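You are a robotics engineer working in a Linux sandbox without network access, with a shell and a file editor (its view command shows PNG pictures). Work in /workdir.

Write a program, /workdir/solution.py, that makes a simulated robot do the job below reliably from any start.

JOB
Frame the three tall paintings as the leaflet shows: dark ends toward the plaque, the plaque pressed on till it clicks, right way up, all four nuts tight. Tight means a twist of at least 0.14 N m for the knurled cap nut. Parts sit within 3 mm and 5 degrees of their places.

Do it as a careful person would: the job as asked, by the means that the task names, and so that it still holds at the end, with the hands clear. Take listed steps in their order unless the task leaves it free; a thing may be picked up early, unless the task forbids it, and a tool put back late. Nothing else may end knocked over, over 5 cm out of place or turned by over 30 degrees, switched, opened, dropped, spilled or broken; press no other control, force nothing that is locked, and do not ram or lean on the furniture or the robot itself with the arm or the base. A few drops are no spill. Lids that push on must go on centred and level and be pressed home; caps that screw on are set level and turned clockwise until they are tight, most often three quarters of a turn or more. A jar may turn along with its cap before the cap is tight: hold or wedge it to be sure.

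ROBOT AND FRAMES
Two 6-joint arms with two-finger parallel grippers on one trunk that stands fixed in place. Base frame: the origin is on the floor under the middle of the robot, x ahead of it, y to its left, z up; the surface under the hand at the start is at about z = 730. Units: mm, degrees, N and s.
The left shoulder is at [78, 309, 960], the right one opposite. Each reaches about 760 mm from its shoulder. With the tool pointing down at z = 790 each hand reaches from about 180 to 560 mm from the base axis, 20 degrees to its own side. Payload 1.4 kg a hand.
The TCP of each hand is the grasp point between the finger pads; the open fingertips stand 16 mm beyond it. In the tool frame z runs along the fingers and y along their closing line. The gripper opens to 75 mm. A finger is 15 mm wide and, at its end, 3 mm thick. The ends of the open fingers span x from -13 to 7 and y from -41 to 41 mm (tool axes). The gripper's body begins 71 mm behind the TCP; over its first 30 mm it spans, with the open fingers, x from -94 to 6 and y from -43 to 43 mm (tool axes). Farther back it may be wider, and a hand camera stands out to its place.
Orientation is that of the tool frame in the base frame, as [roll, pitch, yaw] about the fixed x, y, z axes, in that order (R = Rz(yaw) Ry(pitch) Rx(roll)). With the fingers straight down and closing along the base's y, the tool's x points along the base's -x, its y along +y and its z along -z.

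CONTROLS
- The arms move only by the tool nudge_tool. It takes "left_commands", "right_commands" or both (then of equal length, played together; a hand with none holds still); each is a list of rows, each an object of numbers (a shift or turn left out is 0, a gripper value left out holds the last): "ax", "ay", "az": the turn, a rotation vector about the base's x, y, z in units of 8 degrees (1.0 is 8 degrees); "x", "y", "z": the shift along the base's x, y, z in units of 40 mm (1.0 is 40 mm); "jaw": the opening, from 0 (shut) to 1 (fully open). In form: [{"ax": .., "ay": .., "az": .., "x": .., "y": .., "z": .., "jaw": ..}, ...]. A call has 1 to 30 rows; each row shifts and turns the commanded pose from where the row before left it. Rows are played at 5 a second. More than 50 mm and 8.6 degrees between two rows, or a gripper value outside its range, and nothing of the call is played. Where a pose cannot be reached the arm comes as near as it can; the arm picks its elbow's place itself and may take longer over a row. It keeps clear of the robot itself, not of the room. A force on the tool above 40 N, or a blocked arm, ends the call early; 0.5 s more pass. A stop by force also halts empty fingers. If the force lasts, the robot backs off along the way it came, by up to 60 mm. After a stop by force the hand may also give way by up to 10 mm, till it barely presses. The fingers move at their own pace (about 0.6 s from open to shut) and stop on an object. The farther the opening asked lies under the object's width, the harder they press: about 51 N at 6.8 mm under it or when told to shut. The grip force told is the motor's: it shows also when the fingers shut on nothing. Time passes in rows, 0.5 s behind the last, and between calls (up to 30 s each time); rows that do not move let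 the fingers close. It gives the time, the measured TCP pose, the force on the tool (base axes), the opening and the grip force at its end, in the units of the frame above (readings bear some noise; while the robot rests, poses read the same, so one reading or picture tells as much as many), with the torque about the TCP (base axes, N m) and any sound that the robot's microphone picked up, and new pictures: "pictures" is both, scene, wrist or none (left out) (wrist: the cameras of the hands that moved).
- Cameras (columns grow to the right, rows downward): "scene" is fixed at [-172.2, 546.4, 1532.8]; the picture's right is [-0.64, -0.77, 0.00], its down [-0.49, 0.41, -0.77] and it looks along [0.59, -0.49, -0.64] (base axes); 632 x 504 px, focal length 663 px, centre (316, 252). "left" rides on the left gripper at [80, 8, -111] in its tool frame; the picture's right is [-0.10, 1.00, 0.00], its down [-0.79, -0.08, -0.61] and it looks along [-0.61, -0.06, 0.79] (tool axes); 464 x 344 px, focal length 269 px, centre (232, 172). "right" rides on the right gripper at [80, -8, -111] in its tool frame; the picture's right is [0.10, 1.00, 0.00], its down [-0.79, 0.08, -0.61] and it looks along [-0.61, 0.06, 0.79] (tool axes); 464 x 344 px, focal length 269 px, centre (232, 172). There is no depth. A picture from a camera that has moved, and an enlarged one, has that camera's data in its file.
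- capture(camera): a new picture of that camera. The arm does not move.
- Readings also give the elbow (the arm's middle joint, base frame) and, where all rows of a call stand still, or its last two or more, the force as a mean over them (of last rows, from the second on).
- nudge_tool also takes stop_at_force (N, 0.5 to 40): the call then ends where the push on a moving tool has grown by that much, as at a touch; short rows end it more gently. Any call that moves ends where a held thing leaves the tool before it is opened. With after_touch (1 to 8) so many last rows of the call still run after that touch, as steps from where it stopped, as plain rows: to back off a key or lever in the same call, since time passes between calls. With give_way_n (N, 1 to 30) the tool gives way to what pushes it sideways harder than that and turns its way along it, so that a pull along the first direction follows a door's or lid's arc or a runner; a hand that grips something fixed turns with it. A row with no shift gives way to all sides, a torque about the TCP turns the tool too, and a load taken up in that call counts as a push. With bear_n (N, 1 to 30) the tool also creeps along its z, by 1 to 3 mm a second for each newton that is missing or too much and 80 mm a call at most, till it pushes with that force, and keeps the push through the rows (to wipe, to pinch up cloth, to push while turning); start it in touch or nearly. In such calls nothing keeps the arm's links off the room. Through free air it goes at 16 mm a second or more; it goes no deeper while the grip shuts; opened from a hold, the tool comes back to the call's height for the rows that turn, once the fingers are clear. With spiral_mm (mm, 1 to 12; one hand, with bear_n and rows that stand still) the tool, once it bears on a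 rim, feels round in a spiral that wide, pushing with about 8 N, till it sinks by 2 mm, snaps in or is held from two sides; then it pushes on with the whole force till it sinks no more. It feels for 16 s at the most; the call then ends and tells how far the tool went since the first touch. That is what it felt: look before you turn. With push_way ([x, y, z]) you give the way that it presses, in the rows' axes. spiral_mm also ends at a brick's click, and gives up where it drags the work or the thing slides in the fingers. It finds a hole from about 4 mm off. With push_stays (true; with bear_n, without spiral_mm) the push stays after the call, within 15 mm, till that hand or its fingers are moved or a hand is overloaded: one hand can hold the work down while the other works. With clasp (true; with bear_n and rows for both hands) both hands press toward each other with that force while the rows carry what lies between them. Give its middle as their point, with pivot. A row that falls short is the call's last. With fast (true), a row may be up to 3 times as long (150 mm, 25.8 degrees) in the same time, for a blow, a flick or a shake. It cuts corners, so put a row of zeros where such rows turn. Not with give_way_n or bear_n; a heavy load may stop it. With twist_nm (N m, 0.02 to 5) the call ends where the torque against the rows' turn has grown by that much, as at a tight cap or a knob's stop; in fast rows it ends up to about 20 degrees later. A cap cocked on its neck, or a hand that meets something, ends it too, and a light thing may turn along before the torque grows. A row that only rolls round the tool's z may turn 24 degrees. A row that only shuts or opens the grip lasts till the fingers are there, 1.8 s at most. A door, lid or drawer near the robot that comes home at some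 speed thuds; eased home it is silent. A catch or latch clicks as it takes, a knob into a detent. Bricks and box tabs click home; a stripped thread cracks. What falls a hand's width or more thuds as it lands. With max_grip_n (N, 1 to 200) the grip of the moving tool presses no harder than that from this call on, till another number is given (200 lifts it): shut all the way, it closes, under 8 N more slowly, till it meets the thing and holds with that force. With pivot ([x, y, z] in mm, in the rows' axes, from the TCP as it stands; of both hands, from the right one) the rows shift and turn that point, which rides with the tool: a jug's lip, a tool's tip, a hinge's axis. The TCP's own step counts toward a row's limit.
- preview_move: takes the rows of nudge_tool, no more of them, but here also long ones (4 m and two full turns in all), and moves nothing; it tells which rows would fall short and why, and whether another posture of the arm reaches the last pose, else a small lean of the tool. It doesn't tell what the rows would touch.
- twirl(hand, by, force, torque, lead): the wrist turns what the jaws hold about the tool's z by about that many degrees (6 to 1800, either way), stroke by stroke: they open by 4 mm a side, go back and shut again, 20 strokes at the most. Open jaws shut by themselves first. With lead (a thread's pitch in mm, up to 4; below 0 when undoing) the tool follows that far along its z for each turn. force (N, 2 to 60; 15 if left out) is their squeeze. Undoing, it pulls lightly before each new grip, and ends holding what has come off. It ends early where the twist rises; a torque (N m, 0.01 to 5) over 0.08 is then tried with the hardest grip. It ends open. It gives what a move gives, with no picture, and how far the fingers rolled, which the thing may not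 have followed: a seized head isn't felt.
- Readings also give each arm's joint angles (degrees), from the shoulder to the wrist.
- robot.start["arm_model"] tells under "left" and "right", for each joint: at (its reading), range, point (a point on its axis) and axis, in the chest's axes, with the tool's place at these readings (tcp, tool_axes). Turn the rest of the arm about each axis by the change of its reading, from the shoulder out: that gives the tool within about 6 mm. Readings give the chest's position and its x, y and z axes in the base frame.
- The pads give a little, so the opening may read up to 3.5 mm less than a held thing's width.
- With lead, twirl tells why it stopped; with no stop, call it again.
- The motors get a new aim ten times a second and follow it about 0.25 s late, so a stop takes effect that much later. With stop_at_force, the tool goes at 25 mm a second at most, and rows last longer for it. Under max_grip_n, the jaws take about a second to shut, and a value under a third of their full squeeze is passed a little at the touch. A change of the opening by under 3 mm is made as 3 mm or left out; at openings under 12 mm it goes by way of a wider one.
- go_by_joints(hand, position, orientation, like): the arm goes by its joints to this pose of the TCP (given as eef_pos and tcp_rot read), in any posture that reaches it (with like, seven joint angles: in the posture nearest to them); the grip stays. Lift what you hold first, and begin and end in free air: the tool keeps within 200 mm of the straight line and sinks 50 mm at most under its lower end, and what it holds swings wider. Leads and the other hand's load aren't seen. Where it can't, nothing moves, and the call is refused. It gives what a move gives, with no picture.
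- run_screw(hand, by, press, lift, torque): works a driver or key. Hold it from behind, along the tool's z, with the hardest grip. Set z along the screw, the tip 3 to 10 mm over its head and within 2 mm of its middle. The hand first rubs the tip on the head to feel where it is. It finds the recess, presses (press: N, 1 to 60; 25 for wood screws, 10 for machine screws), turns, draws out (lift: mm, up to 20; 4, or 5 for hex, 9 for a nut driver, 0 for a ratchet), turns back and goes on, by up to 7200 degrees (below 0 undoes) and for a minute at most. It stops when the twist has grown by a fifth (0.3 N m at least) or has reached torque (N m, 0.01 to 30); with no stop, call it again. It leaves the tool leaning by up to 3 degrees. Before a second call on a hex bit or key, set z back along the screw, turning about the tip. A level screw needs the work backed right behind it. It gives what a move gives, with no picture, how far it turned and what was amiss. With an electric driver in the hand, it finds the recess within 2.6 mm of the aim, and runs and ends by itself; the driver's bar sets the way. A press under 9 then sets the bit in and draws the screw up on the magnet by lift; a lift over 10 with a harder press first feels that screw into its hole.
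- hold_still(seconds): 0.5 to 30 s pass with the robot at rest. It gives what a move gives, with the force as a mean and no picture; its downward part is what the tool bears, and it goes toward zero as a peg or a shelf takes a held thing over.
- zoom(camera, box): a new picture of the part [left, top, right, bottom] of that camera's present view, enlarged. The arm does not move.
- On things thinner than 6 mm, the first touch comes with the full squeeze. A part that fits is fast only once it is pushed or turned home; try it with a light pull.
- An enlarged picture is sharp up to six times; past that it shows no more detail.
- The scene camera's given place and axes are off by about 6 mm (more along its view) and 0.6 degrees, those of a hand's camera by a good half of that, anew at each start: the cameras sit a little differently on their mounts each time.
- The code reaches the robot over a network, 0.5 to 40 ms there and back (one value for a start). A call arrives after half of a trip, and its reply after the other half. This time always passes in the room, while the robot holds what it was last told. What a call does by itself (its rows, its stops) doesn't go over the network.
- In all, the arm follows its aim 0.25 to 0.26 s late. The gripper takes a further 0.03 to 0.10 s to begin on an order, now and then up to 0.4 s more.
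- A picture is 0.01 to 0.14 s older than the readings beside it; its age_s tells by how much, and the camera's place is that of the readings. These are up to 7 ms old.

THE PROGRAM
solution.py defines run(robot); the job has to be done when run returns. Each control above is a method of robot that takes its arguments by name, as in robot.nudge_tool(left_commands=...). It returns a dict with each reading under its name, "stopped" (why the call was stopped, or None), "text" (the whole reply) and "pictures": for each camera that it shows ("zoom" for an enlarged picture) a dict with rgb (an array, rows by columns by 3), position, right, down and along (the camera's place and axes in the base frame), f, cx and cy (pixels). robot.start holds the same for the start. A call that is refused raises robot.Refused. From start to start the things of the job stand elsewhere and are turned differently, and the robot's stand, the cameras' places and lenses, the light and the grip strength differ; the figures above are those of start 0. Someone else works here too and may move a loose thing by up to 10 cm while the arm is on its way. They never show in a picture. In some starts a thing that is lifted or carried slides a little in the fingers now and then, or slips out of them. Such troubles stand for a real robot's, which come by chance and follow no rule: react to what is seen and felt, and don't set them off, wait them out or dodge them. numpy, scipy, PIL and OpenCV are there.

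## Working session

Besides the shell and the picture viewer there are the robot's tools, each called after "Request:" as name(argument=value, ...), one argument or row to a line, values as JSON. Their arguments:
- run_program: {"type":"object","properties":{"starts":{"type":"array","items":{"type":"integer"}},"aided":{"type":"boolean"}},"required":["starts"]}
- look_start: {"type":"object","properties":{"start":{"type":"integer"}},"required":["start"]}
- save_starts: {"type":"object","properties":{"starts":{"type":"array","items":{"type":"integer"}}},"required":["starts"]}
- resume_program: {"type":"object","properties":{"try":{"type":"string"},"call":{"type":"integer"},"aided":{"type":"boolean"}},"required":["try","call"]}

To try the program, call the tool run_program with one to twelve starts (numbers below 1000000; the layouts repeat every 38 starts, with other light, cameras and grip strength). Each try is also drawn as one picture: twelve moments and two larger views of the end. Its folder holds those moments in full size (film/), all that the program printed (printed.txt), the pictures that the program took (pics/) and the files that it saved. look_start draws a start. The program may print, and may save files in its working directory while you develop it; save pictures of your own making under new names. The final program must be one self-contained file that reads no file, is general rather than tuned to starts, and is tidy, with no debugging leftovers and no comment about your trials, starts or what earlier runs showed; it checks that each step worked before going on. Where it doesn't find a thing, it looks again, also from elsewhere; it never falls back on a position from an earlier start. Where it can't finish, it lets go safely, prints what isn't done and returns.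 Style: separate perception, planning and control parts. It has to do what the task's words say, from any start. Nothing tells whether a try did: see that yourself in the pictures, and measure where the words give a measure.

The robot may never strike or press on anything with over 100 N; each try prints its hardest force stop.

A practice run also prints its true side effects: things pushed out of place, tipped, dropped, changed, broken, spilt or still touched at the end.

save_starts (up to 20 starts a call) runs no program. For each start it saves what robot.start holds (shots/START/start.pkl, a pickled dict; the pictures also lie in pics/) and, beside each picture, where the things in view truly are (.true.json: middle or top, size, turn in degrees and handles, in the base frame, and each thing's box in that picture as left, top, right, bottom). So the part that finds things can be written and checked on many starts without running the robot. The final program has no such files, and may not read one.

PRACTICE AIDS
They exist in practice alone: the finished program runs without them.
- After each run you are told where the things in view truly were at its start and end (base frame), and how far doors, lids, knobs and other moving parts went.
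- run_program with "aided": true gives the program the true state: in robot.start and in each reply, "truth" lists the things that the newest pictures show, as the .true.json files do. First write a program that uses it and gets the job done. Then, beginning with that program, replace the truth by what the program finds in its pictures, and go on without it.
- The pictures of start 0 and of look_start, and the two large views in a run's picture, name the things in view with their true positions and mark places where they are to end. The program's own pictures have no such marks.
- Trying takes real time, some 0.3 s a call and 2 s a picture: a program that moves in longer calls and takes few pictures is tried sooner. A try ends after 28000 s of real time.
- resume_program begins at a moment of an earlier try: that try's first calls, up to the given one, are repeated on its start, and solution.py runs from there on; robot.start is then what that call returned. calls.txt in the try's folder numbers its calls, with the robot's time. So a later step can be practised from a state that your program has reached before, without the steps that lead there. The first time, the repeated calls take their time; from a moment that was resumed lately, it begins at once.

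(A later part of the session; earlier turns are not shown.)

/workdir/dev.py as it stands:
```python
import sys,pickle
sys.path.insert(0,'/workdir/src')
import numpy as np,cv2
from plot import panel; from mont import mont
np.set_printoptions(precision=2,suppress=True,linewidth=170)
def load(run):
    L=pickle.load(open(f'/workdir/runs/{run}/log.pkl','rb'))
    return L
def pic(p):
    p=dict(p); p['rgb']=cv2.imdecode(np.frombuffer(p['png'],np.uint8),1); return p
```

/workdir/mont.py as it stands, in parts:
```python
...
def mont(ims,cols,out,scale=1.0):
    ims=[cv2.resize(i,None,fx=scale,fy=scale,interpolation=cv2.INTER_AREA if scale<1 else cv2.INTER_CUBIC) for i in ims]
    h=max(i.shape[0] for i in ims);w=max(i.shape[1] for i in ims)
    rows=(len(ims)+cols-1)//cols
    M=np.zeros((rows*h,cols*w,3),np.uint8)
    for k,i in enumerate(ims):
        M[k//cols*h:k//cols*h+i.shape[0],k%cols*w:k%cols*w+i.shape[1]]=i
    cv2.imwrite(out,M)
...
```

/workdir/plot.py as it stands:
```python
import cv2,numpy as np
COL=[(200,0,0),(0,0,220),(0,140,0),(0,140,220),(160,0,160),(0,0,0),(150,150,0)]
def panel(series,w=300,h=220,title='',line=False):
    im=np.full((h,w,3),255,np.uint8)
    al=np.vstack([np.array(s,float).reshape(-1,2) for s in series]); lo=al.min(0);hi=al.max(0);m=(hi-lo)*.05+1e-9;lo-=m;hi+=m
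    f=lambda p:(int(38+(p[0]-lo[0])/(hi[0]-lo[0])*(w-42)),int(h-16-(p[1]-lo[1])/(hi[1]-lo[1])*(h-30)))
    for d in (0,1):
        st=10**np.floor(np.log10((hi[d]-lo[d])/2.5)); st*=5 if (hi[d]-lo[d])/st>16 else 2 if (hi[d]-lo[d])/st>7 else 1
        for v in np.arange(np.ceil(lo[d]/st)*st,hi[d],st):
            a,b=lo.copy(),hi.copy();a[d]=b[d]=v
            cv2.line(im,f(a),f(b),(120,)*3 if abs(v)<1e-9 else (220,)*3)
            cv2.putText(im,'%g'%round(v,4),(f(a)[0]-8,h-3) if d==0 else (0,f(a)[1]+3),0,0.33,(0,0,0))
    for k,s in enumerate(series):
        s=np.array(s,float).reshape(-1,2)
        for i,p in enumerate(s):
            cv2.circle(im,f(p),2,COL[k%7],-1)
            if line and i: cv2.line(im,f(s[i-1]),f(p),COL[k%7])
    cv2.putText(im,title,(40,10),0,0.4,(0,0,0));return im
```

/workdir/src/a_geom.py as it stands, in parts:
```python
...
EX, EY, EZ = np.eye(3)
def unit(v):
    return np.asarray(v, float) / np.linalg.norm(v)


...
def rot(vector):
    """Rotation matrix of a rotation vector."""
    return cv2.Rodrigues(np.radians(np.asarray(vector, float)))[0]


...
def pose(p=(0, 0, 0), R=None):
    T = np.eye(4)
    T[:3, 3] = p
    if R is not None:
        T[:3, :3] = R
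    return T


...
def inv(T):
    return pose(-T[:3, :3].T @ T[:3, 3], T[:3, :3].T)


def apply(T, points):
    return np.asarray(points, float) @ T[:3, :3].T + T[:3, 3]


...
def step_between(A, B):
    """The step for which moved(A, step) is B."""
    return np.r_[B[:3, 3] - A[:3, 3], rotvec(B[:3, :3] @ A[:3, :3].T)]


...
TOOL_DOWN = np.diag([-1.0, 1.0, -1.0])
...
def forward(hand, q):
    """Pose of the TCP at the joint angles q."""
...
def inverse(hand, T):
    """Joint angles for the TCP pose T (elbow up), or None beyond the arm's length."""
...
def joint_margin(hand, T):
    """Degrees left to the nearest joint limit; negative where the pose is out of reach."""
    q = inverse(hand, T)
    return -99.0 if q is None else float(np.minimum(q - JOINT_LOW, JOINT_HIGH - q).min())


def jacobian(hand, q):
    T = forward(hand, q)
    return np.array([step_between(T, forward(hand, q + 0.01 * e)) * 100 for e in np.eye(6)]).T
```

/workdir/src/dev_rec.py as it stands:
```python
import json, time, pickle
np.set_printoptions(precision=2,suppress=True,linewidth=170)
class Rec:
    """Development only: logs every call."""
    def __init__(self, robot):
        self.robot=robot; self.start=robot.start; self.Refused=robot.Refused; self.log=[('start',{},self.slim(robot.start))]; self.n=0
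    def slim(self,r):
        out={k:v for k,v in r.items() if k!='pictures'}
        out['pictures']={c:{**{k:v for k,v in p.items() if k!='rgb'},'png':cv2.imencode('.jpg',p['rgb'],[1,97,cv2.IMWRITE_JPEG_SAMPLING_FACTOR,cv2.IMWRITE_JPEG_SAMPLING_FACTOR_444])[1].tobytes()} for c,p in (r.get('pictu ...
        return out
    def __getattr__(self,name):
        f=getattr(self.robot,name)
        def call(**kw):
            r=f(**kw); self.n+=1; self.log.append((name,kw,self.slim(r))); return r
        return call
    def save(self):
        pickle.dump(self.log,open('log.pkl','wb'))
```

```bash
cd /workdir; cat > an10.py <<'EOF'
exec(open('src/a_geom.py').read())
from dev import *
L=load('009_start12');N=pickle.load(open('runs/009_start12/notes.pkl','rb'))
ims=[]
for j in range(6):
    S=[(inverse('right',c)[j],inverse('right',m)[j]) for n,t,h,c,m in N if t==f'j{j}']
    S=np.array(S);S-=S[:,0].mean()
    ims.append(panel([S],w=400,h=300,title=f'j{j+1} meas vs cmd',line=True))
mont(ims,3,'v/a.png')
EOF
python3 an10.py; grep -o "^[0-9]* -\?[0-9]* \[.*" runs/009_start12/printed.txt | tail -12 | python3 -c "
import sys,re
for l in sys.stdin:
    a=l.split(' ',2); X=eval(a[2]); print(a[0],a[1],[(x,m,'BODY' if 'body' in t else ('short' if 'short' in t else 'ok')) for x,m,t in X])
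"; cat an9.py | head -80
```

```text
0 -500 [(180, 32, 'BODY'), (220, 39, 'BODY'), (260, 47, 'ok'), (300, 54, 'ok')]
0 -300 [(180, 10, 'BODY'), (220, 19, 'BODY'), (260, 28, 'BODY'), (300, 38, 'ok')]
0 -150 [(180, 23, 'BODY'), (220, 31, 'BODY'), (260, 39, 'BODY'), (300, 48, 'ok')]
0 0 [(180, 39, 'BODY'), (220, 44, 'BODY'), (260, 48, 'BODY'), (300, 44, 'ok')]
20 -500 [(180, 21, 'BODY'), (220, 25, 'BODY'), (260, 31, 'BODY'), (300, 38, 'ok')]
20 -300 [(180, -9, 'BODY'), (220, 0, 'BODY'), (260, 8, 'BODY'), (300, 18, 'ok')]
20 -150 [(180, 11, 'BODY'), (220, 16, 'BODY'), (260, 22, 'BODY'), (300, 29, 'ok')]
20 0 [(180, 29, 'BODY'), (220, 36, 'BODY'), (260, 42, 'BODY'), (300, 47, 'ok')]
45 -500 [(180, 15, 'BODY'), (220, 14, 'BODY'), (260, 16, 'BODY'), (300, 20, 'ok')]
45 -300 [(180, -124, 'BODY'), (220, -99, 'BODY'), (260, -15, 'BODY'), (300, -6, 'BODY')]
45 -150 [(180, 3, 'BODY'), (220, 2, 'BODY'), (260, 5, 'BODY'), (300, 10, 'BODY')]
45 0 [(180, 16, 'BODY'), (220, 24, 'BODY'), (260, 31, 'BODY'), (300, 37, 'BODY')]
exec(open('an8.py').read().split("geomfit(cleat,")[0])
bp=lambda:dict(th=8,ph=20,pr=3,ptr=2,ih=17,ir=2.5,itr=1.2,ly=-66.5,lw=28.6,lh=6.1,lt=.5,sh=46,sr=3,str_=2,ix=20,iy=-66.5)
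geomfit(board,bp(),flat_pose(475,10,728,-85),[8,9]);geomfit(board,bp(),flat_pose(475,10,728,-85),[10])
mont(ims,3,'v/a.png',1.3)
```

View /workdir/v/a.png

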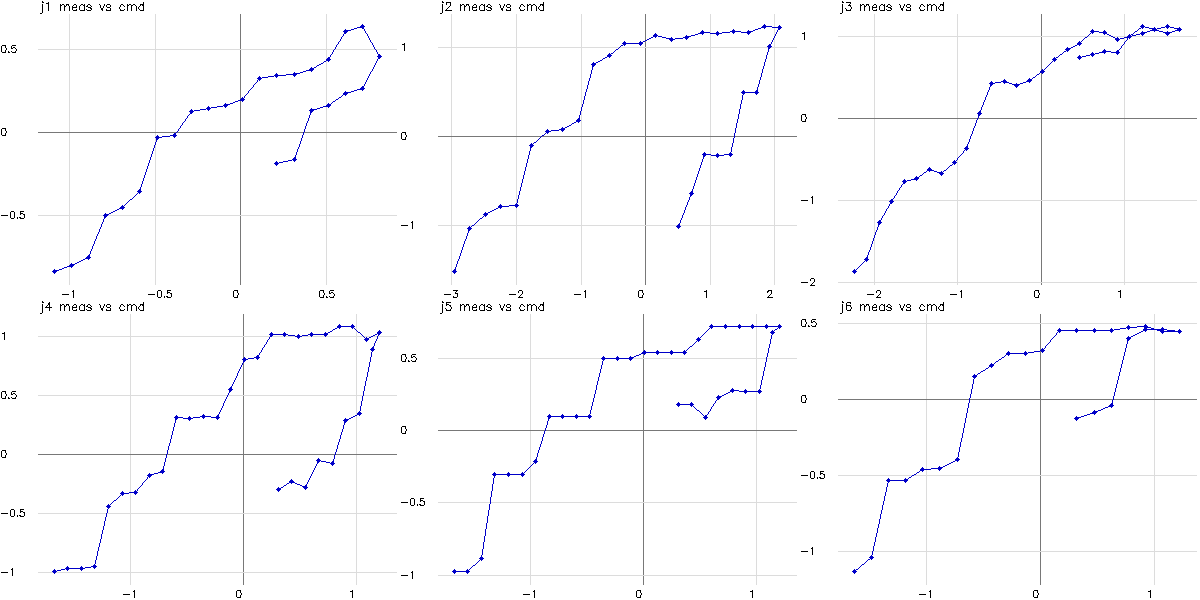

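View /workdir/start0/pics/000_scene.png

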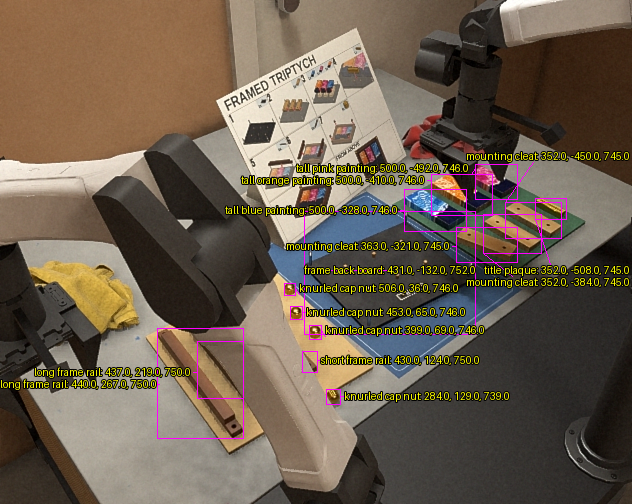

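```bash
cd /workdir; cat an6.py; echo ------; cat an7.py | head -50; echo -----; cat an4.py | head -40; echo ----; sed -n 1,60p an8.py
```

```text
from an4 import *
from scipy.optimize import least_squares
F=pickle.load(open('fits2.pkl','rb'))
def board2():
    s=Shape((238,198,44)); s.block(238,198,10,6)
    for x in (-64,0,64):
        for y in (-25,45): s.post(x,y,10,19,3,3); s.ring(x,y,19.6,2.7,8)
    for x in (-110,110):
        for y in (-90,90): s.post(x,y,10,43,2.7,6); s.ring(x,y,43.4,2.4,6)
    for x in (-20,20): s.post(x,-70,10,15,2,2)
    return s
S=board2()
def grav(h,q):
    # torque-like terms: horizontal levers of a few point masses about each joint
    T=forward(h,q);J=jacobian(h,q)
    c=apply(T,[-35,0,-110])-T[:3,3]
    return -(J[2]*57.3+np.cross(J[3:].T,c)[:,2])/100
out=[]
for s in (12,1,20,8):
    L=load(f'007_start{s}');N=pickle.load(open(f'runs/007_start{s}/notes.pkl','rb'))
    B=[t for t in L[0][2]['truth'] if t['name']=='frame back board'][0]
    for h in ('right','left'):
        D=[]
        for key,n,M,T,m in F:
            if key!=(s,h):continue
            p=Picture(pic(L[n][2]['pictures'][h]))
            T,c,m=fit([p],S,T,np.diag([2,2,2,1,1,1.])**2,handmask(p,h),seeds=30,reach=12)
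            C=[x for x in N if x[0]==n][0][3]
            q=inverse(h,M)
            if m.mean()>.6:D.append((q,inv(T)@M,np.sign(inverse(h,C)-q),grav(h,q),c,T,M))
        out.append((s,h,B,D))
pickle.dump(out,open('cal.pkl','wb'))
for s,h,B,D in out:
    for use in ((1,0,0),(1,1,0),(1,0,1),(1,1,1)):
        def res(x,raw=False):
            TB=flat_pose(B['centre'][0]+x[0],B['centre'][1]+x[1],730,B['yaw']+x[2]);R=[]
            for q,X,sg,g,c,T,M in D:
                Tt=forward(h,q+x[3:9]+use[1]*x[9:15]*g+use[2]*x[15:21]*sg)@moved(np.eye(4),x[21:27])
                e=step_between(Tt,TB@X)
                R.append(e if raw else e/[.5,.5,.5,.2,.2,.2])
            if raw:return np.array(R)
            return np.r_[np.ravel(R),x/np.r_[.4,.4,.4,[3]*6,[2]*6,[1]*6,3,3,3,.4,.4,.4]]
        x=least_squares(res,np.zeros(27),loss='soft_l1').x
        print(s,h,len(D),use,'rms',res(x,True).std(0), *(('\n  off',x[3:9],'grav',x[9:15],'back',x[15:21],'mount',x[21:]) if use==(1,1,1) else ()))
------
from an4 import *
ims=[]
for s in (14,30,19,29):
    d=pickle.load(open(f'shots/{s}/start.pkl','rb'));p=Picture(d['pictures']['scene'])
    X,Y=np.meshgrid(np.arange(950,180,-1.35),np.arange(620,-640,-1.35),indexing='ij')
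    uv=p.project(np.stack([X,Y,np.full_like(X,731)],-1))[0]
    im=np.ascontiguousarray(p.sample(uv)[...,::-1].astype(np.uint8));im[~p.contains(uv,0)]=0
    for x in range(200,950,100):
        r=int((950-x)/1.35);im[r,::3]=(0,255,0);cv2.putText(im,str(x),(0,r),0,.45,(0,255,255))
    for y in range(-600,620,100):
        c=int((620-y)/1.35);im[::3,c]=(0,255,0);cv2.putText(im,str(y),(c,12),0,.45,(0,255,255))
    ims.append(im)
mont(ims,2,'v/a.png')
-----
from dev import *
for f in ('a_geom','b_shapes','c_track','dev_fit'): exec(open(f'src/{f}.py').read())
def board(th=10,px=64,py0=-28,py1=44,ph=10,pr=3,ix=20,iy=-72,ih=5,ir=2.5,ly=-72,lw=30,lh=7,sr=3):
    s=Shape((238,198,44)); s.block(238,198,th,6)
    for x in (-px,0,px):
        for y in (py0,py1): s.post(x,y,th,th+ph-1,pr,3); s.ring(x,y,th+ph,pr-0.6,8)
    for x in (-110,110):
        for y in (-90,90): s.post(x,y,th,43,sr,6); s.ring(x,y,44,sr-.6,6)
    for x in (-ix,ix): s.post(x,iy,th,th+ih,ir,2)
    for g in (-.6,.6): s.loop([(-lw-g,ly-lh-g,th),(lw+g,ly-lh-g,th),(lw+g,ly+lh+g,th),(-lw-g,ly+lh+g,th)],5)
    return s
def handmask(pic,h):
    poly=np.array([(0,240),(150,125),(162,130),(150,255),(292,255),(290,140),(302,136),(464,250),(464,344),(0,344)],np.float32)
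    if h=='left': poly[:,0]=464-poly[:,0]
    m=np.zeros((344,464),np.uint8);cv2.fillPoly(m,[poly.astype(int)],1);m=cv2.dilate(m,np.ones((13,13)))
    def hidden(P):
        uv=pic.project(P)[0].round().astype(int); return m[uv[:,1].clip(0,343),uv[:,0].clip(0,463)]>0
    return hidden
if __name__=='__main__':
    S=board(); out={};ims=[]
    import time;t0=time.time()
    for s in (12,1,20,8):
        L=load(f'007_start{s}');N=pickle.load(open(f'runs/007_start{s}/notes.pkl','rb'))
        B=[t for t in L[0][2]['truth'] if t['name']=='frame back board'][0]
        TB=flat_pose(*B['centre'][:2],730,B['yaw'])
        for n,tag,h,C,M in N:
            if tag!='pic':continue
            p=Picture(pic(L[n][2]['pictures'][h]));hid=handmask(p,h)
            G=np.eye(6);v=TB[:3,3]-M[:3,3];G[:3,3:]=np.radians(np.cross(np.eye(3),v).T)
            cov=G@np.diag([6,6,6,2.5,2.5,2.5])**2@G.T
            T,c,m=fit([p],S,TB,cov,hid,seeds=100,reach=36)
            true=TB@inv(T)@M
            e=step_between(M,true)
            if s==12 : print(s,h,e,len(m),m.mean().round(2),np.sqrt(np.diag(c)))
            out[s,n]=(h,M,true,c,m.mean(),T)
            if s==12 and len(ims)<4:
                im=cv2.resize(p.rgb[...,::-1].astype(np.uint8),None,fx=2,fy=2);draw(p,S,T,hid,im,2);ims.append(im)
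    print(time.time()-t0);pickle.dump(out,open('fits.pkl','wb'));mont(ims,2,'v/a.png')
----
from an4 import *
L=load('008_start10')
Z=[(i,Picture(pic(e[2]['pictures']['zoom']))) for i,e in enumerate(L) if e[0]=='zoom']
def full(i):
    while L[i][0]!='nudge_tool':i-=1
    h=list(L[i][2]['pictures'])[0];return Picture(pic(L[i][2]['pictures'][h])),h,i
def geomfit(make,par,T0,zs,cov=(8,8,8,3,3,3),prior=0.7):
    p,h,i=full(Z[zs[0]][0]);hid=handmask(p,h);pics=[p]+[Z[z][1] for z in zs]
    G=np.diag(cov)**2.;T,c,m=fit([p],make(**par),T0,G,hid,seeds=400,reach=40)
    names=list(par);p0=dict(par)
    for it in range(14):
        S=make(**par);eye=apply(inv(T),p.T[:3,3]);P,D=S.edges(eye);W=apply(T,P);A=[];R=[];Wt=[]
        for q in pics:
            uv=q.project(W)[0];ok=~S.hides(P,eye)&~hid(W)&q.contains(uv,3)
            t=q.project(apply(T,P+.1*D))[0]-uv;nn=t/np.linalg.norm(t,axis=1)[:,None]@[[0,-1],[1,0]]
            width=max(1,(4-it*.4)*q.f/540)
            off,st=edge_candidates(q,uv[ok],nn[ok],12);w=st*np.exp(-.5*(off/width)**2);tot=w.sum(1)
            R.append((w*off).sum(1)/(tot+1e-9));Wt.append(tot/(tot+.15))
            f=lambda W2:((q.project(W2)[0]-uv)*nn).sum(1)[ok]
            cols=[f(apply(moved(T,e*.01),P))*100 for e in np.eye(6)]
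            for k in names:
                P2=make(**{**par,k:par[k]+1e-3}).edges(eye)[0];cols.append(f(apply(T,P2))*1000 if len(P2)==len(P) else cols[0]*0)
            A.append(np.array(cols).T)
        A=np.vstack(A);R=np.concatenate(R);Wt=np.concatenate(Wt)
        H=A.T@(A*Wt[:,None])+np.diag([.1]*6+[1/prior**2]*len(names));x=np.linalg.solve(H,A.T@(Wt*R)-np.r_[np.zeros(6),[(par[k]-p0[k])/prior**2 for k in names]])
        T=moved(T,x[:6])
        for k,d in zip(names,x[6:]):par[k]+=d
    print({k:(round(float(v),2),round(float(s),2)) for (k,v),s in zip(par.items(),np.sqrt(np.diag(np.linalg.inv(H)))[6:])},Wt.mean().round(2))
    for q in pics[1:]:
        im=q.rgb[...,::-1].astype(np.uint8).copy();draw(q,S,T,hid,im,1);ims.append(im)
ims=[]
def cleat(hx,hr,h):
    s=Shape((106,36,14));s.block(106,36,h,3.1)
    for x in(-hx,hx):s.ring(x,0,h,hr,20)
    return s
def board(th,ph,pr,ptr,ih,ir,itr,ly,lw,lh,lt,sh,sr,str_,ix,iy):
    s=Shape((238,198,44)); s.box((-119,-99,10-th),(119,99,10));s.prism([(-119,10-th),(119,10-th),(119,10),(-119,10)],198,4.1)
    for x in (-64,0,64):
        for y in (-25,45): s.post(x,y,10,ph-1,pr,6); s.ring(x,y,ph,ptr,10);s.ring(x,y,ph-1,pr,12)
    for x in (-110,110):
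        for y in (-90,90): s.post(x,y,10,sh-1,sr,12); s.ring(x,y,sh,str_,10);s.ring(x,y,10,sr,10)
    for x in (-ix,ix): s.post(x,iy,10,ih-1.5,ir,4);s.ring(x,iy,ih,itr,8);s.ring(x,iy,ih-1.5,ir,12)
    for g in (-lt,lt):
        c=np.array([(-lw-g,ly-lh-g,10),(lw+g,ly-lh-g,10),(lw+g,ly+lh+g,10),(-lw-g,ly+lh+g,10)])
        for i in range(4): s.line(c[i],c[(i+1)%4],np.linalg.norm(c[i]-c[(i+1)%4])/(4 if i%2 else 16))
    return s
def rail(long):
    def make(lap,lz,hr,hx):
        L=119 if long else 99;s=Shape((2*L,18,24));a=L-lap
        s.box((-a,-9,0),(a,9,24));s.box((-L,-9,0 if long else lz),(L,9,lz if long else 24))
        o=[(-L,0),(L,0),(L,lz),(a,lz),(a,24),(-a,24),(-a,lz),(-L,lz)] if long else [(-a,0),(a,0),(a,lz),(L,lz),(L,24),(-L,24),(-L,lz),(-a,lz)]
        s.prism(o,18,2.9)
        for x in(-L+hx,L-hx):s.ring(x,0,lz if long else 24,hr,20)
        return s
    return make
geomfit(cleat,dict(hx=35,hr=3.5,h=14),flat_pose(352,-234,738,0),[4,5])
bp=lambda:dict(th=10,ph=20,pr=3,ptr=2,ih=16,ir=2.5,itr=1.2,ly=-70,lw=29,lh=6.5,lt=.5,sh=44,sr=3,str_=2,ix=20,iy=-70)
geomfit(board,bp(),flat_pose(475,10,730,-85),[8,9]);geomfit(board,bp(),flat_pose(475,10,730,-85),[10])
geomfit(rail(1),dict(lap=18.5,lz=12,hr=3.5,hx=9),flat_pose(430,363,738,0),[12])
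geomfit(rail(0),dict(lap=18.5,lz=12,hr=3.5,hx=9),flat_pose(430,315,738,0),[13])
```

```bash
cd /workdir; cat > an11.py <<'EOF'
exec(open('src/a_geom.py').read())
from dev import *
L=load('009_start12');N=pickle.load(open('runs/009_start12/notes.pkl','rb'))
X=[];Y=[]
for n,t,h,c,m in N:
    if h!='right' or not t: continue
    r=L[n][2];q=inverse(h,m);J=jacobian(h,q)
    J=J*np.array([57.3/1000]*3+[1]*3)[:,None]
    tau=-J.T@np.r_[r['right_force'],r['right_moment']]
    X.append(np.radians(inverse(h,c)-q));Y.append(tau)
X=np.array(X);Y=np.array(Y)
ims=[panel([np.c_[np.degrees(X[:,j]),Y[:,j]]],w=400,h=280,title=f'j{j+1} tau vs lag') for j in range(6)]
for j in range(6): print(j,np.polyfit(X[:,j],Y[:,j],1))
mont(ims,3,'v/a.png')
print(L[-60][2]['text'])
EOF
python3 an11.py
```

```text
0 [41.79 -0.06]
1 [34.18 -0.3 ]
2 [85.93 -0.49]
3 [24.91 -0.55]
4 [ 3.05 -0.  ]
5 [ 3.77 -0.05]
time: 158.0
left_eef_pos: [281.7, 398.5, 950.0]
left_tcp_rot: [179.9, 0.1, -179.5]
left_force: [0.0, -0.4, 0.5]
left_mean force: [-0.48, -0.62, 0.07]
left_moment: [0.02, 0.05, 0.04]
left_opening: 75.0
left_gripper_force: 0.1
left_joint angles: [-20.4, 2.8, 0.0, 108.6, 68.4, 90.1, -19.9]
left_elbow: [91.1, 310.9, 1224.0]
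right_eef_pos: [466.8, -106.4, 757.7]
right_tcp_rot: [179.9, 1.2, 179.8]
right_force: [-5.1, -2.0, 7.6]
right_mean force: [-4.71, -1.88, 8.87]
right_moment: [-0.07, -0.07, -0.03]
right_opening: 0.0
right_gripper_force: 46.4
right_joint angles: [23.3, 60.7, 0.0, 64.0, 54.1, 90.4, 23.5]
right_elbow: [290.0, -201.1, 1089.0]
right joints allow a turn about the tool's z of: [90.0, -140.0]
chest position: [-0.1, 0.2, 960.0]
chest axes: [[1.0, 0.0, 0.0001], [0.0, 1.0, 0.0], [-0.0001, 0.0, 1.0]]
```

View /workdir/v/a.png

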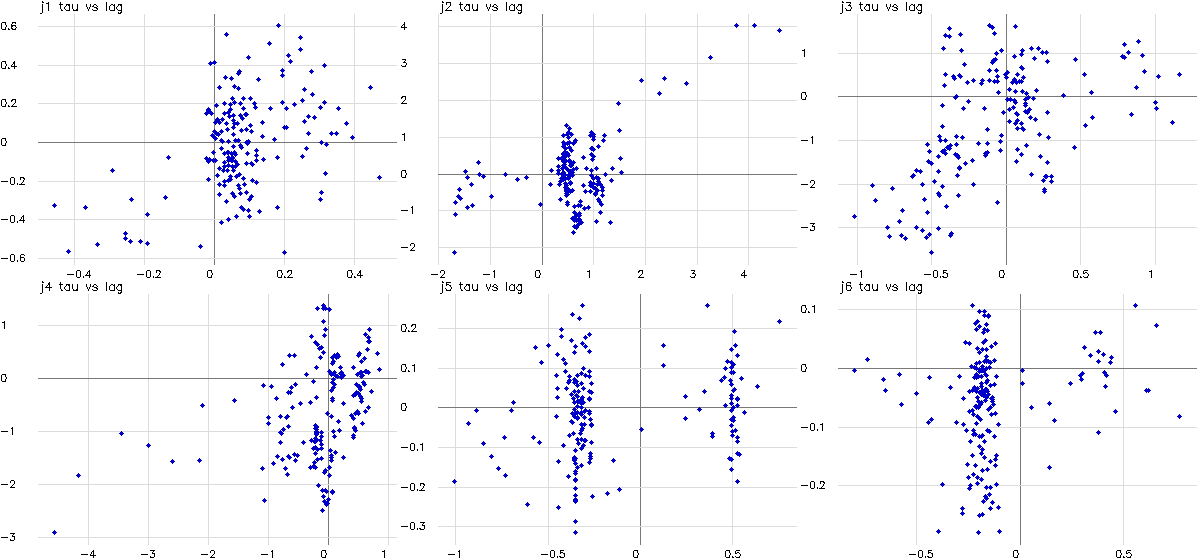

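```bash
cd /workdir
cat > src/exp5.py <<'EOF'
CAMERAS={h:pose((80,8*s,-111),np.array([unit([-.10*s,1,0]),np.cross(unit([-.61,-.06*s,.79]),unit([-.10*s,1,0])),unit([-.61,-.06*s,.79])]).T) for h,s in (('left',1),('right',-1))}
def run(robot):
    robot=Rec(robot)
    def meas(r,h): return pose(r[h+'_eef_pos'],Rotation.from_euler('xyz',r[h+'_tcp_rot'],degrees=True).as_matrix())
    s=robot.start
    cmd={h:meas(s,h) for h in ('left','right')};notes=[]
    def row(d): return dict(zip(('x','y','z','ax','ay','az'),(d/[40,40,40,8,8,8]).tolist()))
    def rows(h,T):
        d=step_between(cmd[h],T)
        n=int(max(1,np.ceil(np.linalg.norm(d[:3])/35),np.ceil(np.linalg.norm(d[3:])/8)))
        return [row(d/n)]*n
    def go(h,T,jaw=None,extra=0,pic=False,tag='',**kw):
        R=rows(h,T)
        if jaw is not None: R=[{**r,'jaw':jaw} for r in R]
        r=robot.nudge_tool(**{h+'_commands':R+[{'x':0}]*extra},pictures='wrist' if pic else 'none',**kw)
        cmd[h]=T;notes.append((robot.n,tag,h,T,meas(r,h)))
        return r
    def more(r): return [l for l in r['text'].split('\n') if not l.startswith(('left_','right_','chest','time')) and 'allow a turn' not in l]
    import re
    h='right'
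    go('left',pose([300,480,950],TOOL_DOWN))
    go(h,pose([400,-300,900],TOOL_DOWN),extra=2)
    for yaw,lean in ((0,0),(0,-25),(0,25),(60,0),(-90,0),(90,0)):
      for y in (-520,-400,-300,-150,0):
        out=[]
        for z in (750,800,850,900,950):
            R=rot(EZ*yaw)@rot(EY*-lean)@TOOL_DOWN
            A=pose([380,y,z],R);B=pose([130,y,z],R)
            if joint_margin(h,A)<0: out.append('-');continue
            r=robot.preview_move(right_commands=[row(step_between(cmd[h],A)),row(step_between(A,B))])
            m=re.findall(r'row (\d): ([^;]*); short by ([\d.]+)',r['text'])
            out.append([(a,b[:22].replace('the arm would ',''),130+float(c)) for a,b,c in m])
        print(yaw,lean,y,out)
    for T in (pose([400,-300,860],TOOL_DOWN),pose([405,-300,862],TOOL_DOWN),pose([450,-200,830],rot(EZ*50)@TOOL_DOWN)):
        t=robot.log[-1][2].get('time')
        r=robot.go_by_joints(hand=h,position=T[:3,3].tolist(),orientation=Rotation.from_matrix(T[:3,:3]).as_euler('xyz',degrees=True).tolist());cmd[h]=T
        print('gbj',t,r['time'],inverse(h,T)-inverse(h,meas(r,h)),more(r))
        r=go(h,T,extra=2);print('  still',r['time'],inverse(h,T)-inverse(h,meas(r,h)))
    # repeatability of a re-approach
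    q=inverse(h,T);rng=np.random.default_rng(0)
    for amp in (1.0,2.0,4.0):
      for sg in (1,-1):
        E=[]
        for k in range(6):
            qq=q+rng.uniform(-1,1,6)*.3;P=np.array([.35,1.5,1,.7,.7,.65])
            seq=[qq-sg*(P+amp)]*2+[qq]*2
            R=[];
            for a in seq: T=forward(h,a);R.append(row(step_between(cmd[h],T)));cmd[h]=T
            if max(np.linalg.norm([r_['x'],r_['y'],r_['z']]) for r_ in R)>1.2 or max(np.linalg.norm([r_['ax'],r_['ay'],r_['az']]) for r_ in R)>1.05:
                R=[{k_:v/3 for k_,v in r_.items()} for r_ in R for _ in range(3 if any(abs(v)>1e-6 for v in r_.values()) else 1)]
            r=robot.nudge_tool(right_commands=R);E.append(qq-inverse(h,meas(r,h)))
        print('repeat',amp,sg,np.mean(E,0),np.std(E,0))
    robot.save()
EOF
cat src/a_geom.py src/dev_rec.py src/exp5.py > solution.py; python3 -c "
import json
for c in ('left','right'):
    print(json.load(open(f'start0/pics/000_{c}.json')))
"; python3 - <<'EOF'
exec(open('/workdir/src/a_geom.py').read())
import pickle
np.set_printoptions(precision=4,suppress=True)
for s in (0,5):
  d=pickle.load(open(f'/workdir/shots/{s}/start.pkl','rb'))
  for h in ('left','right'):
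    p=d['pictures'][h];M=pose(d[h+'_eef_pos'],Rotation.from_euler('xyz',d[h+'_tcp_rot'],degrees=True).as_matrix())
    C=inv(M)@pose(p['position'],np.array([p[k] for k in ('right','down','along')]).T);print(C[:3].ravel(),p['f'],p['cx'],p['cy'])
EOF
```

```text
{'position': [280.5, 471.5, 1059.1], 'right': [0.0867, 0.9961, 0.015], 'down': [0.7871, -0.0778, 0.6119], 'along': [0.6108, -0.0412, -0.7907], 'f': 268.7, 'cx': 232.0, 'cy': 172.0, 'age_s': 0.034}
{'position': [244.0, -232.4, 1056.2], 'right': [-0.1027, 0.9947, 0.0112], 'down': [0.7858, 0.0741, 0.614], 'along': [0.6099, 0.0719, -0.7892], 'f': 268.7, 'cx': 232.0, 'cy': 172.0, 'age_s': 0.033}
[  -0.0972   -0.7873   -0.609    80.349     0.9952   -0.0764   -0.06
    7.5919    0.0008   -0.6118    0.7909 -111.2349] 268.7 232.0 172.0
[   0.0975   -0.7872   -0.6089   80.8558    0.9953    0.0775    0.059
   -7.5319    0.0008   -0.6117    0.791  -110.0415] 268.7 232.0 172.0
[  -0.0969   -0.7877   -0.6084   80.6448    0.9953   -0.0778   -0.0577
    7.6067   -0.002    -0.6112    0.7915 -111.2563] 268.7 232.0 172.0
[   0.0982   -0.788    -0.6077   80.2696    0.9952    0.0764    0.0618
   -7.3475   -0.0022   -0.6109    0.7917 -110.2431] 268.7 232.0 172.0
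```

Request:
run_program(
  starts=[12],
)

```text
start 12: the program ran to its end; ended at 80 s after 164 calls; force stops 0; side effects: none; picture: runs/010_start12/film.png
truly, at the start (base frame, mm): frame back board middle [449.0, -76.0, 752.0], turned -86.0 degrees; mounting cleat middle [352.0, -268.0, 745.0], turned -90.0 degrees; tall orange painting middle [500.0, -360.0, 746.0], turned -90.0 degrees; mounting cleat middle [352.0, -334.0, 745.0], turned -90.0 degrees; tall pink painting middle [500.0, -442.0, 746.0], turned -90.0 degrees; mounting cleat middle [352.0, -400.0, 745.0], turned -90.0 degrees; tall blue painting middle [500.0, -278.0, 746.0], turned -90.0 degrees; long frame rail middle [440.0, 317.0, 750.0], turned -3.0 degrees; short frame rail middle [434.0, 222.0, 750.0], turned -3.0 degrees; long frame rail middle [437.0, 269.0, 750.0], turned -3.0 degrees; short frame rail middle [432.0, 174.0, 750.0], turned -3.0 degrees; title plaque middle [352.0, -458.0, 745.0], turned 0.0 degrees; knurled cap nut middle [264.0, 120.0, 738.0], turned -90.0 degrees; knurled cap nut middle [394.0, 130.0, 746.0], turned -66.0 degrees; knurled cap nut middle [466.0, 82.0, 746.0], turned 172.0 degrees; knurled cap nut middle [509.0, 112.0, 746.0], turned -93.0 degrees
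truly, at the end (base frame, mm): frame back board middle [449.0, -76.0, 752.0], turned -86.0 degrees; mounting cleat middle [352.0, -268.0, 745.0], turned -90.0 degrees; tall orange painting middle [500.0, -360.0, 746.0], turned -90.0 degrees; mounting cleat middle [352.0, -334.0, 745.0], turned -90.0 degrees; tall pink painting middle [500.0, -442.0, 746.0], turned -90.0 degrees; mounting cleat middle [352.0, -400.0, 745.0], turned -90.0 degrees; tall blue painting middle [500.0, -278.0, 746.0], turned -90.0 degrees; long frame rail middle [440.0, 317.0, 750.0], turned -3.0 degrees; short frame rail middle [434.0, 222.0, 750.0], turned -3.0 degrees; long frame rail middle [437.0, 269.0, 750.0], turned -3.0 degrees; short frame rail middle [432.0, 174.0, 750.0], turned -3.0 degrees; title plaque middle [352.0, -458.0, 745.0], turned 0.0 degrees; knurled cap nut middle [264.0, 120.0, 738.0], turned -90.0 degrees; knurled cap nut middle [394.0, 130.0, 746.0], turned -66.0 degrees; knurled cap nut middle [466.0, 82.0, 746.0], turned 172.0 degrees; knurled cap nut middle [509.0, 112.0, 746.0], turned -93.0 degrees
], [('2', 'joint 6 at its end (1 ', 151.0)], [('2', 'joint 6 at its end (1 ', 151.0)]]
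60 0 -400 [[('2', 'meet the', 221.0)], [('2', 'meet the', 221.0)], [('2', 'meet the', 205.0)], [('2', 'meet the', 155.0)], [('2', 'meet the', 136.0)]]
60 0 -300 [[('2', 'meet the', 221.0)], [('2', 'meet the', 221.0)], [('2', 'meet the', 205.0)], [('2', 'meet the', 182.0)], [('2', 'meet the', 171.0)]]
60 0 -150 [[('2', 'meet the', 221.0)], [('2', 'meet the', 221.0)], [('2', 'meet the', 205.0)], [], []]
60 0 0 [[('2', 'meet the', 221.0)], [('2', 'meet the', 221.0)], [('2', 'meet the', 205.0)], [], '-']
-90 0 -520 [[('2', 'meet the', 182.0)], [], [], [], []]
-90 0 -400 [[('2', 'meet the', 228.0)], [('2', 'meet the', 227.0)], [('2', 'meet the', 208.0)], [], []]
-90 0 -300 [[('2', 'meet the', 228.0)], [('2', 'meet the', 227.0)], [('2', 'meet the', 208.0)], [('2', 'meet the', 192.0)], [('2', 'meet the', 177.0)]]
-90 0 -150 [[('2', 'joint 6 at its end (1 ', 255.0)], [('2', 'joint 6 at its end (1 ', 255.0)], [('2', 'joint 6 at its end (1 ', 255.0)], [('2', 'joint 6 at its end (1 ', 255.0)], [('2', 'joint 6 at its end (1 ', 255.0)]]
-90 0 0 ['-', '-', '-', '-', '-']
90 0 -520 ['-', '-', '-', '-', '-']
90 0 -400 [[('2', 'meet the', 228.0)], [('2', 'meet the', 228.0)], [('2', 'meet the', 208.0)], [('2', 'meet the', 192.0)], [('2', 'meet the', 168.0)]]
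90 0 -300 [[('2', 'meet the', 228.0)], [('2', 'meet the', 228.0)], [('2', 'meet the', 208.0)], [('2', 'meet the', 190.0)], [('2', 'meet the', 176.0)]]
90 0 -150 [[('2', 'meet the', 228.0)], [('2', 'meet the', 228.0)], [('2', 'meet the', 208.0)], [], []]
90 0 0 [[('2', 'meet the', 228.0)], [('2', 'meet the', 228.0)], [('2', 'meet the', 208.0)], [], '-']
gbj None 8.0 [ 0.    0.88  0.69 -2.27 -0.2   0.4 ] []
  still 9.1 [ 0.03  0.8   0.5  -0.59 -0.2   0.37]
gbj 9.1 9.9 [ 0.03  1.14 -1.19  0.26 -0.2   0.37] []
  still 11.0 [-0.03  1.11 -1.23  0.32 -0.2   0.33]
gbj 11.0 11.9 [-0.61  0.95 -1.25  0.61 -0.05  4.81] []
  still 13.0 [-0.24  0.91 -1.16  0.61  0.01  0.44]
repeat 1.0 1 [0.32 1.14 0.23 0.52 0.56 0.47] [0.09 0.1  0.34 0.19 0.08 0.2 ]
repeat 1.0 -1 [-0.21 -1.19 -0.88 -0.69 -0.66 -0.49] [0.21 0.21 0.42 0.31 0.08 0.13]
repeat 2.0 1 [0.25 1.11 0.58 0.78 0.55 0.49] [0.05 0.23 0.48 0.26 0.08 0.13]
repeat 2.0 -1 [-0.16 -1.43 -0.85 -0.72 -0.77 -0.56] [0.12 0.15 0.34 0.25 0.08 0.13]
repeat 4.0 1 [0.21 0.8  0.59 0.68 0.54 0.7 ] [0.1  0.36 0.66 0.46 0.08 0.2 ]
repeat 4.0 -1 [-0.05 -0.77 -1.28 -0.28 -0.66 -0.56] [0.18 0.25 0.41 0.2  0.12 0.21]
```

```bash
cd /workdir; head -22 runs/010_start12/printed.txt | sed "s/'meet the'/B/g; s/'2', //g; s/joint \(.\) at its end (. /j\1/g; s/[][()']//g" | cut -c1-150
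```

```text
0 0 -520 , , , , 
0 0 -400 B, 258.0, B, 170.0, B, 170.0, , 
0 0 -300 B, 257.0, B, 216.0, B, 227.0, B, 214.0, B, 164.0
0 0 -150 B, 256.0, B, 172.0, B, 172.0, , 
0 0 0 B, 255.0, B, 171.0, B, 171.0, , -
0 -25 -520 , -, -, -, -
0 -25 -400 B, 150.0, B, 173.0, -, -, -
0 -25 -300 B, 150.0, B, 173.0, B, 177.0, -, -
0 -25 -150 B, 150.0, B, 174.0, -, -, -
0 -25 0 -, -, -, -, -
0 25 -520 , , , , 
0 25 -400 B, 308.0, B, 292.0, B, 175.0, B, 148.0, 
0 25 -300 B, 308.0, B, 292.0, B, 259.0, B, 270.0, B, 241.0
0 25 -150 B, 310.0, B, 292.0, B, 175.0, , 
0 25 0 B, 309.0, B, 293.0, B, 176.0, , 
60 0 -520 B, 185.0, B, 185.0, j6, 151.0, j6, 151.0, j6, 151.0
60 0 -400 B, 221.0, B, 221.0, B, 205.0, B, 155.0, B, 136.0
60 0 -300 B, 221.0, B, 221.0, B, 205.0, B, 182.0, B, 171.0
60 0 -150 B, 221.0, B, 221.0, B, 205.0, , 
60 0 0 B, 221.0, B, 221.0, B, 205.0, , -
-90 0 -520 B, 182.0, , , , 
-90 0 -400 B, 228.0, B, 227.0, B, 208.0, , 
```

```bash
cd /workdir
cat > an12.py <<'EOF'
exec(open('src/a_geom.py').read())
np.set_printoptions(precision=0,suppress=True,linewidth=170)
cam=np.array([80,-7.5,-110.5]);ray=unit([-np.sin(np.radians(28)),0.05,np.cos(np.radians(28))])
KEY=np.array([(102,20,-134),(102,-20,-134),(102,20,-100),(102,-20,-100)]+[(x,y,z) for x in (-94,6) for y in (-75,75) for z in (-71,-150)])
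for d in (260,300):
 for y in (0,-200,-450):
  for x in (290,420,550,650):
    best=[]
    for lean in range(-28,30,4):
        for yaw in range(-90,91,15):
            R=rot(EZ*yaw)@rot(EY*-lean)@TOOL_DOWN
            T=pose(np.array([x,y,745])-R@(cam+d*ray),R)
            if joint_margin('right',T)>4 and apply(T,KEY)[:,0].min()>165: best.append((lean,yaw,T[:3,3]))
        if best:break
    print(d,x,y,best[0][0],[b[1] for b in best],best[0][2])
EOF
python3 an12.py
```

```text
260 290 0 -28 [-75, -60, -45, -30] [290. -20. 870.]
260 420 0 -28 [-75, -60] [420. -20. 870.]
260 550 0 12 [0, 15, 30, 45] [484.  -5. 852.]
260 650 0 24 [15, 30] [568. -28. 836.]
260 290 -200 -28 [-90, -75, -60, -45, -30, -15, 0, 45, 60, 75, 90] [ 285. -219.  870.]
260 420 -200 -28 [-90, -75, -60, 90] [ 415. -219.  870.]
260 550 -200 -28 [-90] [ 545. -219.  870.]
260 650 -200 16 [-15, 0, 15, 30] [ 578. -186.  848.]
260 290 -450 -28 [-90, -75, 15, 30, 45, 60, 75, 90] [ 285. -469.  870.]
260 420 -450 -28 [60, 75, 90] [ 434. -436.  870.]
260 550 -450 -28 [90] [ 555. -431.  870.]
260 650 -450 16 [-30, -15] [ 584. -418.  848.]
300 290 0 -28 [-75, -60, -45, -30] [288. -20. 910.]
300 420 0 -28 [-75, -60] [418. -20. 910.]
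300 550 0 12 [0, 15, 30, 45, 60] [459.  -7. 883.]
300 650 0 24 [0, 15, 30, 45] [532.  -7. 861.]
300 290 -200 -28 [-90, -75, -60, -45, -30, 75, 90] [ 283. -219.  910.]
300 420 -200 -28 [-90, -75] [ 413. -219.  910.]
300 550 -200 -28 [-90] [ 543. -219.  910.]
300 650 -200 12 [0, 15] [ 559. -207.  883.]
300 290 -450 -28 [-90, 30, 45, 60, 75, 90] [ 283. -469.  910.]
300 420 -450 -28 [60, 75, 90] [ 436. -437.  910.]
300 550 -450 -28 [90] [ 557. -431.  910.]
300 650 -450 16 [-45, -30, -15, 0] [ 573. -384.  876.]
```

```bash
cd /workdir; cat > src/exp6.py <<'EOF'
def run(robot):
    robot=Rec(robot)
    def meas(r,h): return pose(r[h+'_eef_pos'],Rotation.from_euler('xyz',r[h+'_tcp_rot'],degrees=True).as_matrix())
    s=robot.start
    cmd={h:meas(s,h) for h in ('left','right')};notes=[]
    def row(d): return dict(zip(('x','y','z','ax','ay','az'),(d/[40,40,40,8,8,8]).tolist()))
    def go(h,T,extra=2,pic=False,tag=''):
        q0,q1=inverse(h,cmd[h]),inverse(h,T);d=step_between(cmd[h],T)
        n=int(max(1,np.ceil(np.linalg.norm(d[:3])/38),np.ceil(np.linalg.norm(d[3:])/7.5)));R=[]
        for k in range(1,n+1):
            X=forward(h,q0+(q1-q0)*k/n);R.append(row(step_between(cmd[h],X)));cmd[h]=X
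        r=robot.nudge_tool(**{h+'_commands':R+[{'x':0}]*extra},pictures='wrist' if pic else 'none')
        notes.append((robot.n,tag,h,T,meas(r,h)))
        m=[l for l in r['text'].split('\n') if not l.startswith(('left_','right_','chest','time')) and 'allow a turn' not in l]
        if r['stopped'] or any('short' in l for l in m):print(h,tag,r['stopped'],m)
        return r
    KEY=np.array([(102,20,-134),(102,-20,-134),(102,20,-100),(102,-20,-100)]+[(x,y,z) for x in (-94,6) for y in (-75,75) for z in (-71,-150)])
    def vantage(h,x,y,yaw,lean,d):
        g=1 if h=='right' else -1
        cam=np.array([80,-7.5*g,-110.5]);ray=unit([-np.sin(np.radians(28)),0.05*g,np.cos(np.radians(28))])
        for l in range(lean,40,3):
            R=rot(EZ*yaw*g)@rot(EY*-l)@TOOL_DOWN
            T=pose(np.array([x,y*g,745])-R@(cam+d*ray),R)
            if joint_margin(h,T)>4 and apply(T,KEY)[:,0].min()>165:return T
    go('left',pose([290,480,930],TOOL_DOWN))
    for h in ('right','left'):
        for v in [(330,-430,-20,-15,290),(520,-430,-10,0,290),(520,-220,5,0,290),(330,-220,10,-15,290),(350,-20,30,-10,290),(500,0,30,0,290),
                  (440,0,85,-20,290),(450,-130,85,-20,290),(460,-260,85,-20,290),(460,-380,80,-20,290),(440,-490,70,-20,290)]:
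            T=vantage(h,*v)
            if T is None:print('none',v);continue
            go(h,T,pic=True,tag='survey')
        go(h,pose([290,480*(1 if h=='left' else -1),930],TOOL_DOWN))
    robot.save();pickle.dump(notes,open('notes.pkl','wb'))
EOF
cat src/a_geom.py src/dev_rec.py src/exp6.py > solution.py; cat > fake.py <<'EOF'
import pickle,numpy as np
exec(open('solution.py').read())
class F:
    Refused=Exception
    start=pickle.load(open('shots/0/start.pkl','rb'))
    def nudge_tool(s,**k):
        R=k.get('left_commands') or k.get('right_commands');print(len(R),round(max(np.linalg.norm([r.get(a,0) for a in 'xyz']) for r in R),2),round(max(np.linalg.norm([r.get(a,0) for a in ('ax','ay','az')]) for r in R),2),end=' | ');return {**s.start,'pictures':{},'stopped':None,'text':''}
import os;os.chdir('/tmp');run(F())
EOF
cd /workdir; sed -i "s#pickle.load(open('shots#pickle.load(open('/workdir/shots#" fake.py; python3 fake.py
```

```text
4 0.94 0.07 | 8 0.92 0.54 | 6 1.0 0.57 | 8 0.83 0.31 | 6 0.99 0.5 | 7 1.01 0.54 | 6 0.77 0.41 | 10 0.1 0.86 | 5 0.85 0.5 | 5 0.9 0.38 | 6 0.76 0.16 | 5 0.96 0.42 | 12 0.46 0.91 | 6 0.39 0.78 | 6 1.0 0.57 | 8 0.83 0.31 | 6 0.99 0.5 | 7 1.01 0.54 | 6 0.77 0.41 | 10 0.1 0.86 | 5 0.85 0.5 | 5 0.9 0.38 | 6 0.76 0.16 | 5 0.96 0.42 | 12 0.46 0.91 | 
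```

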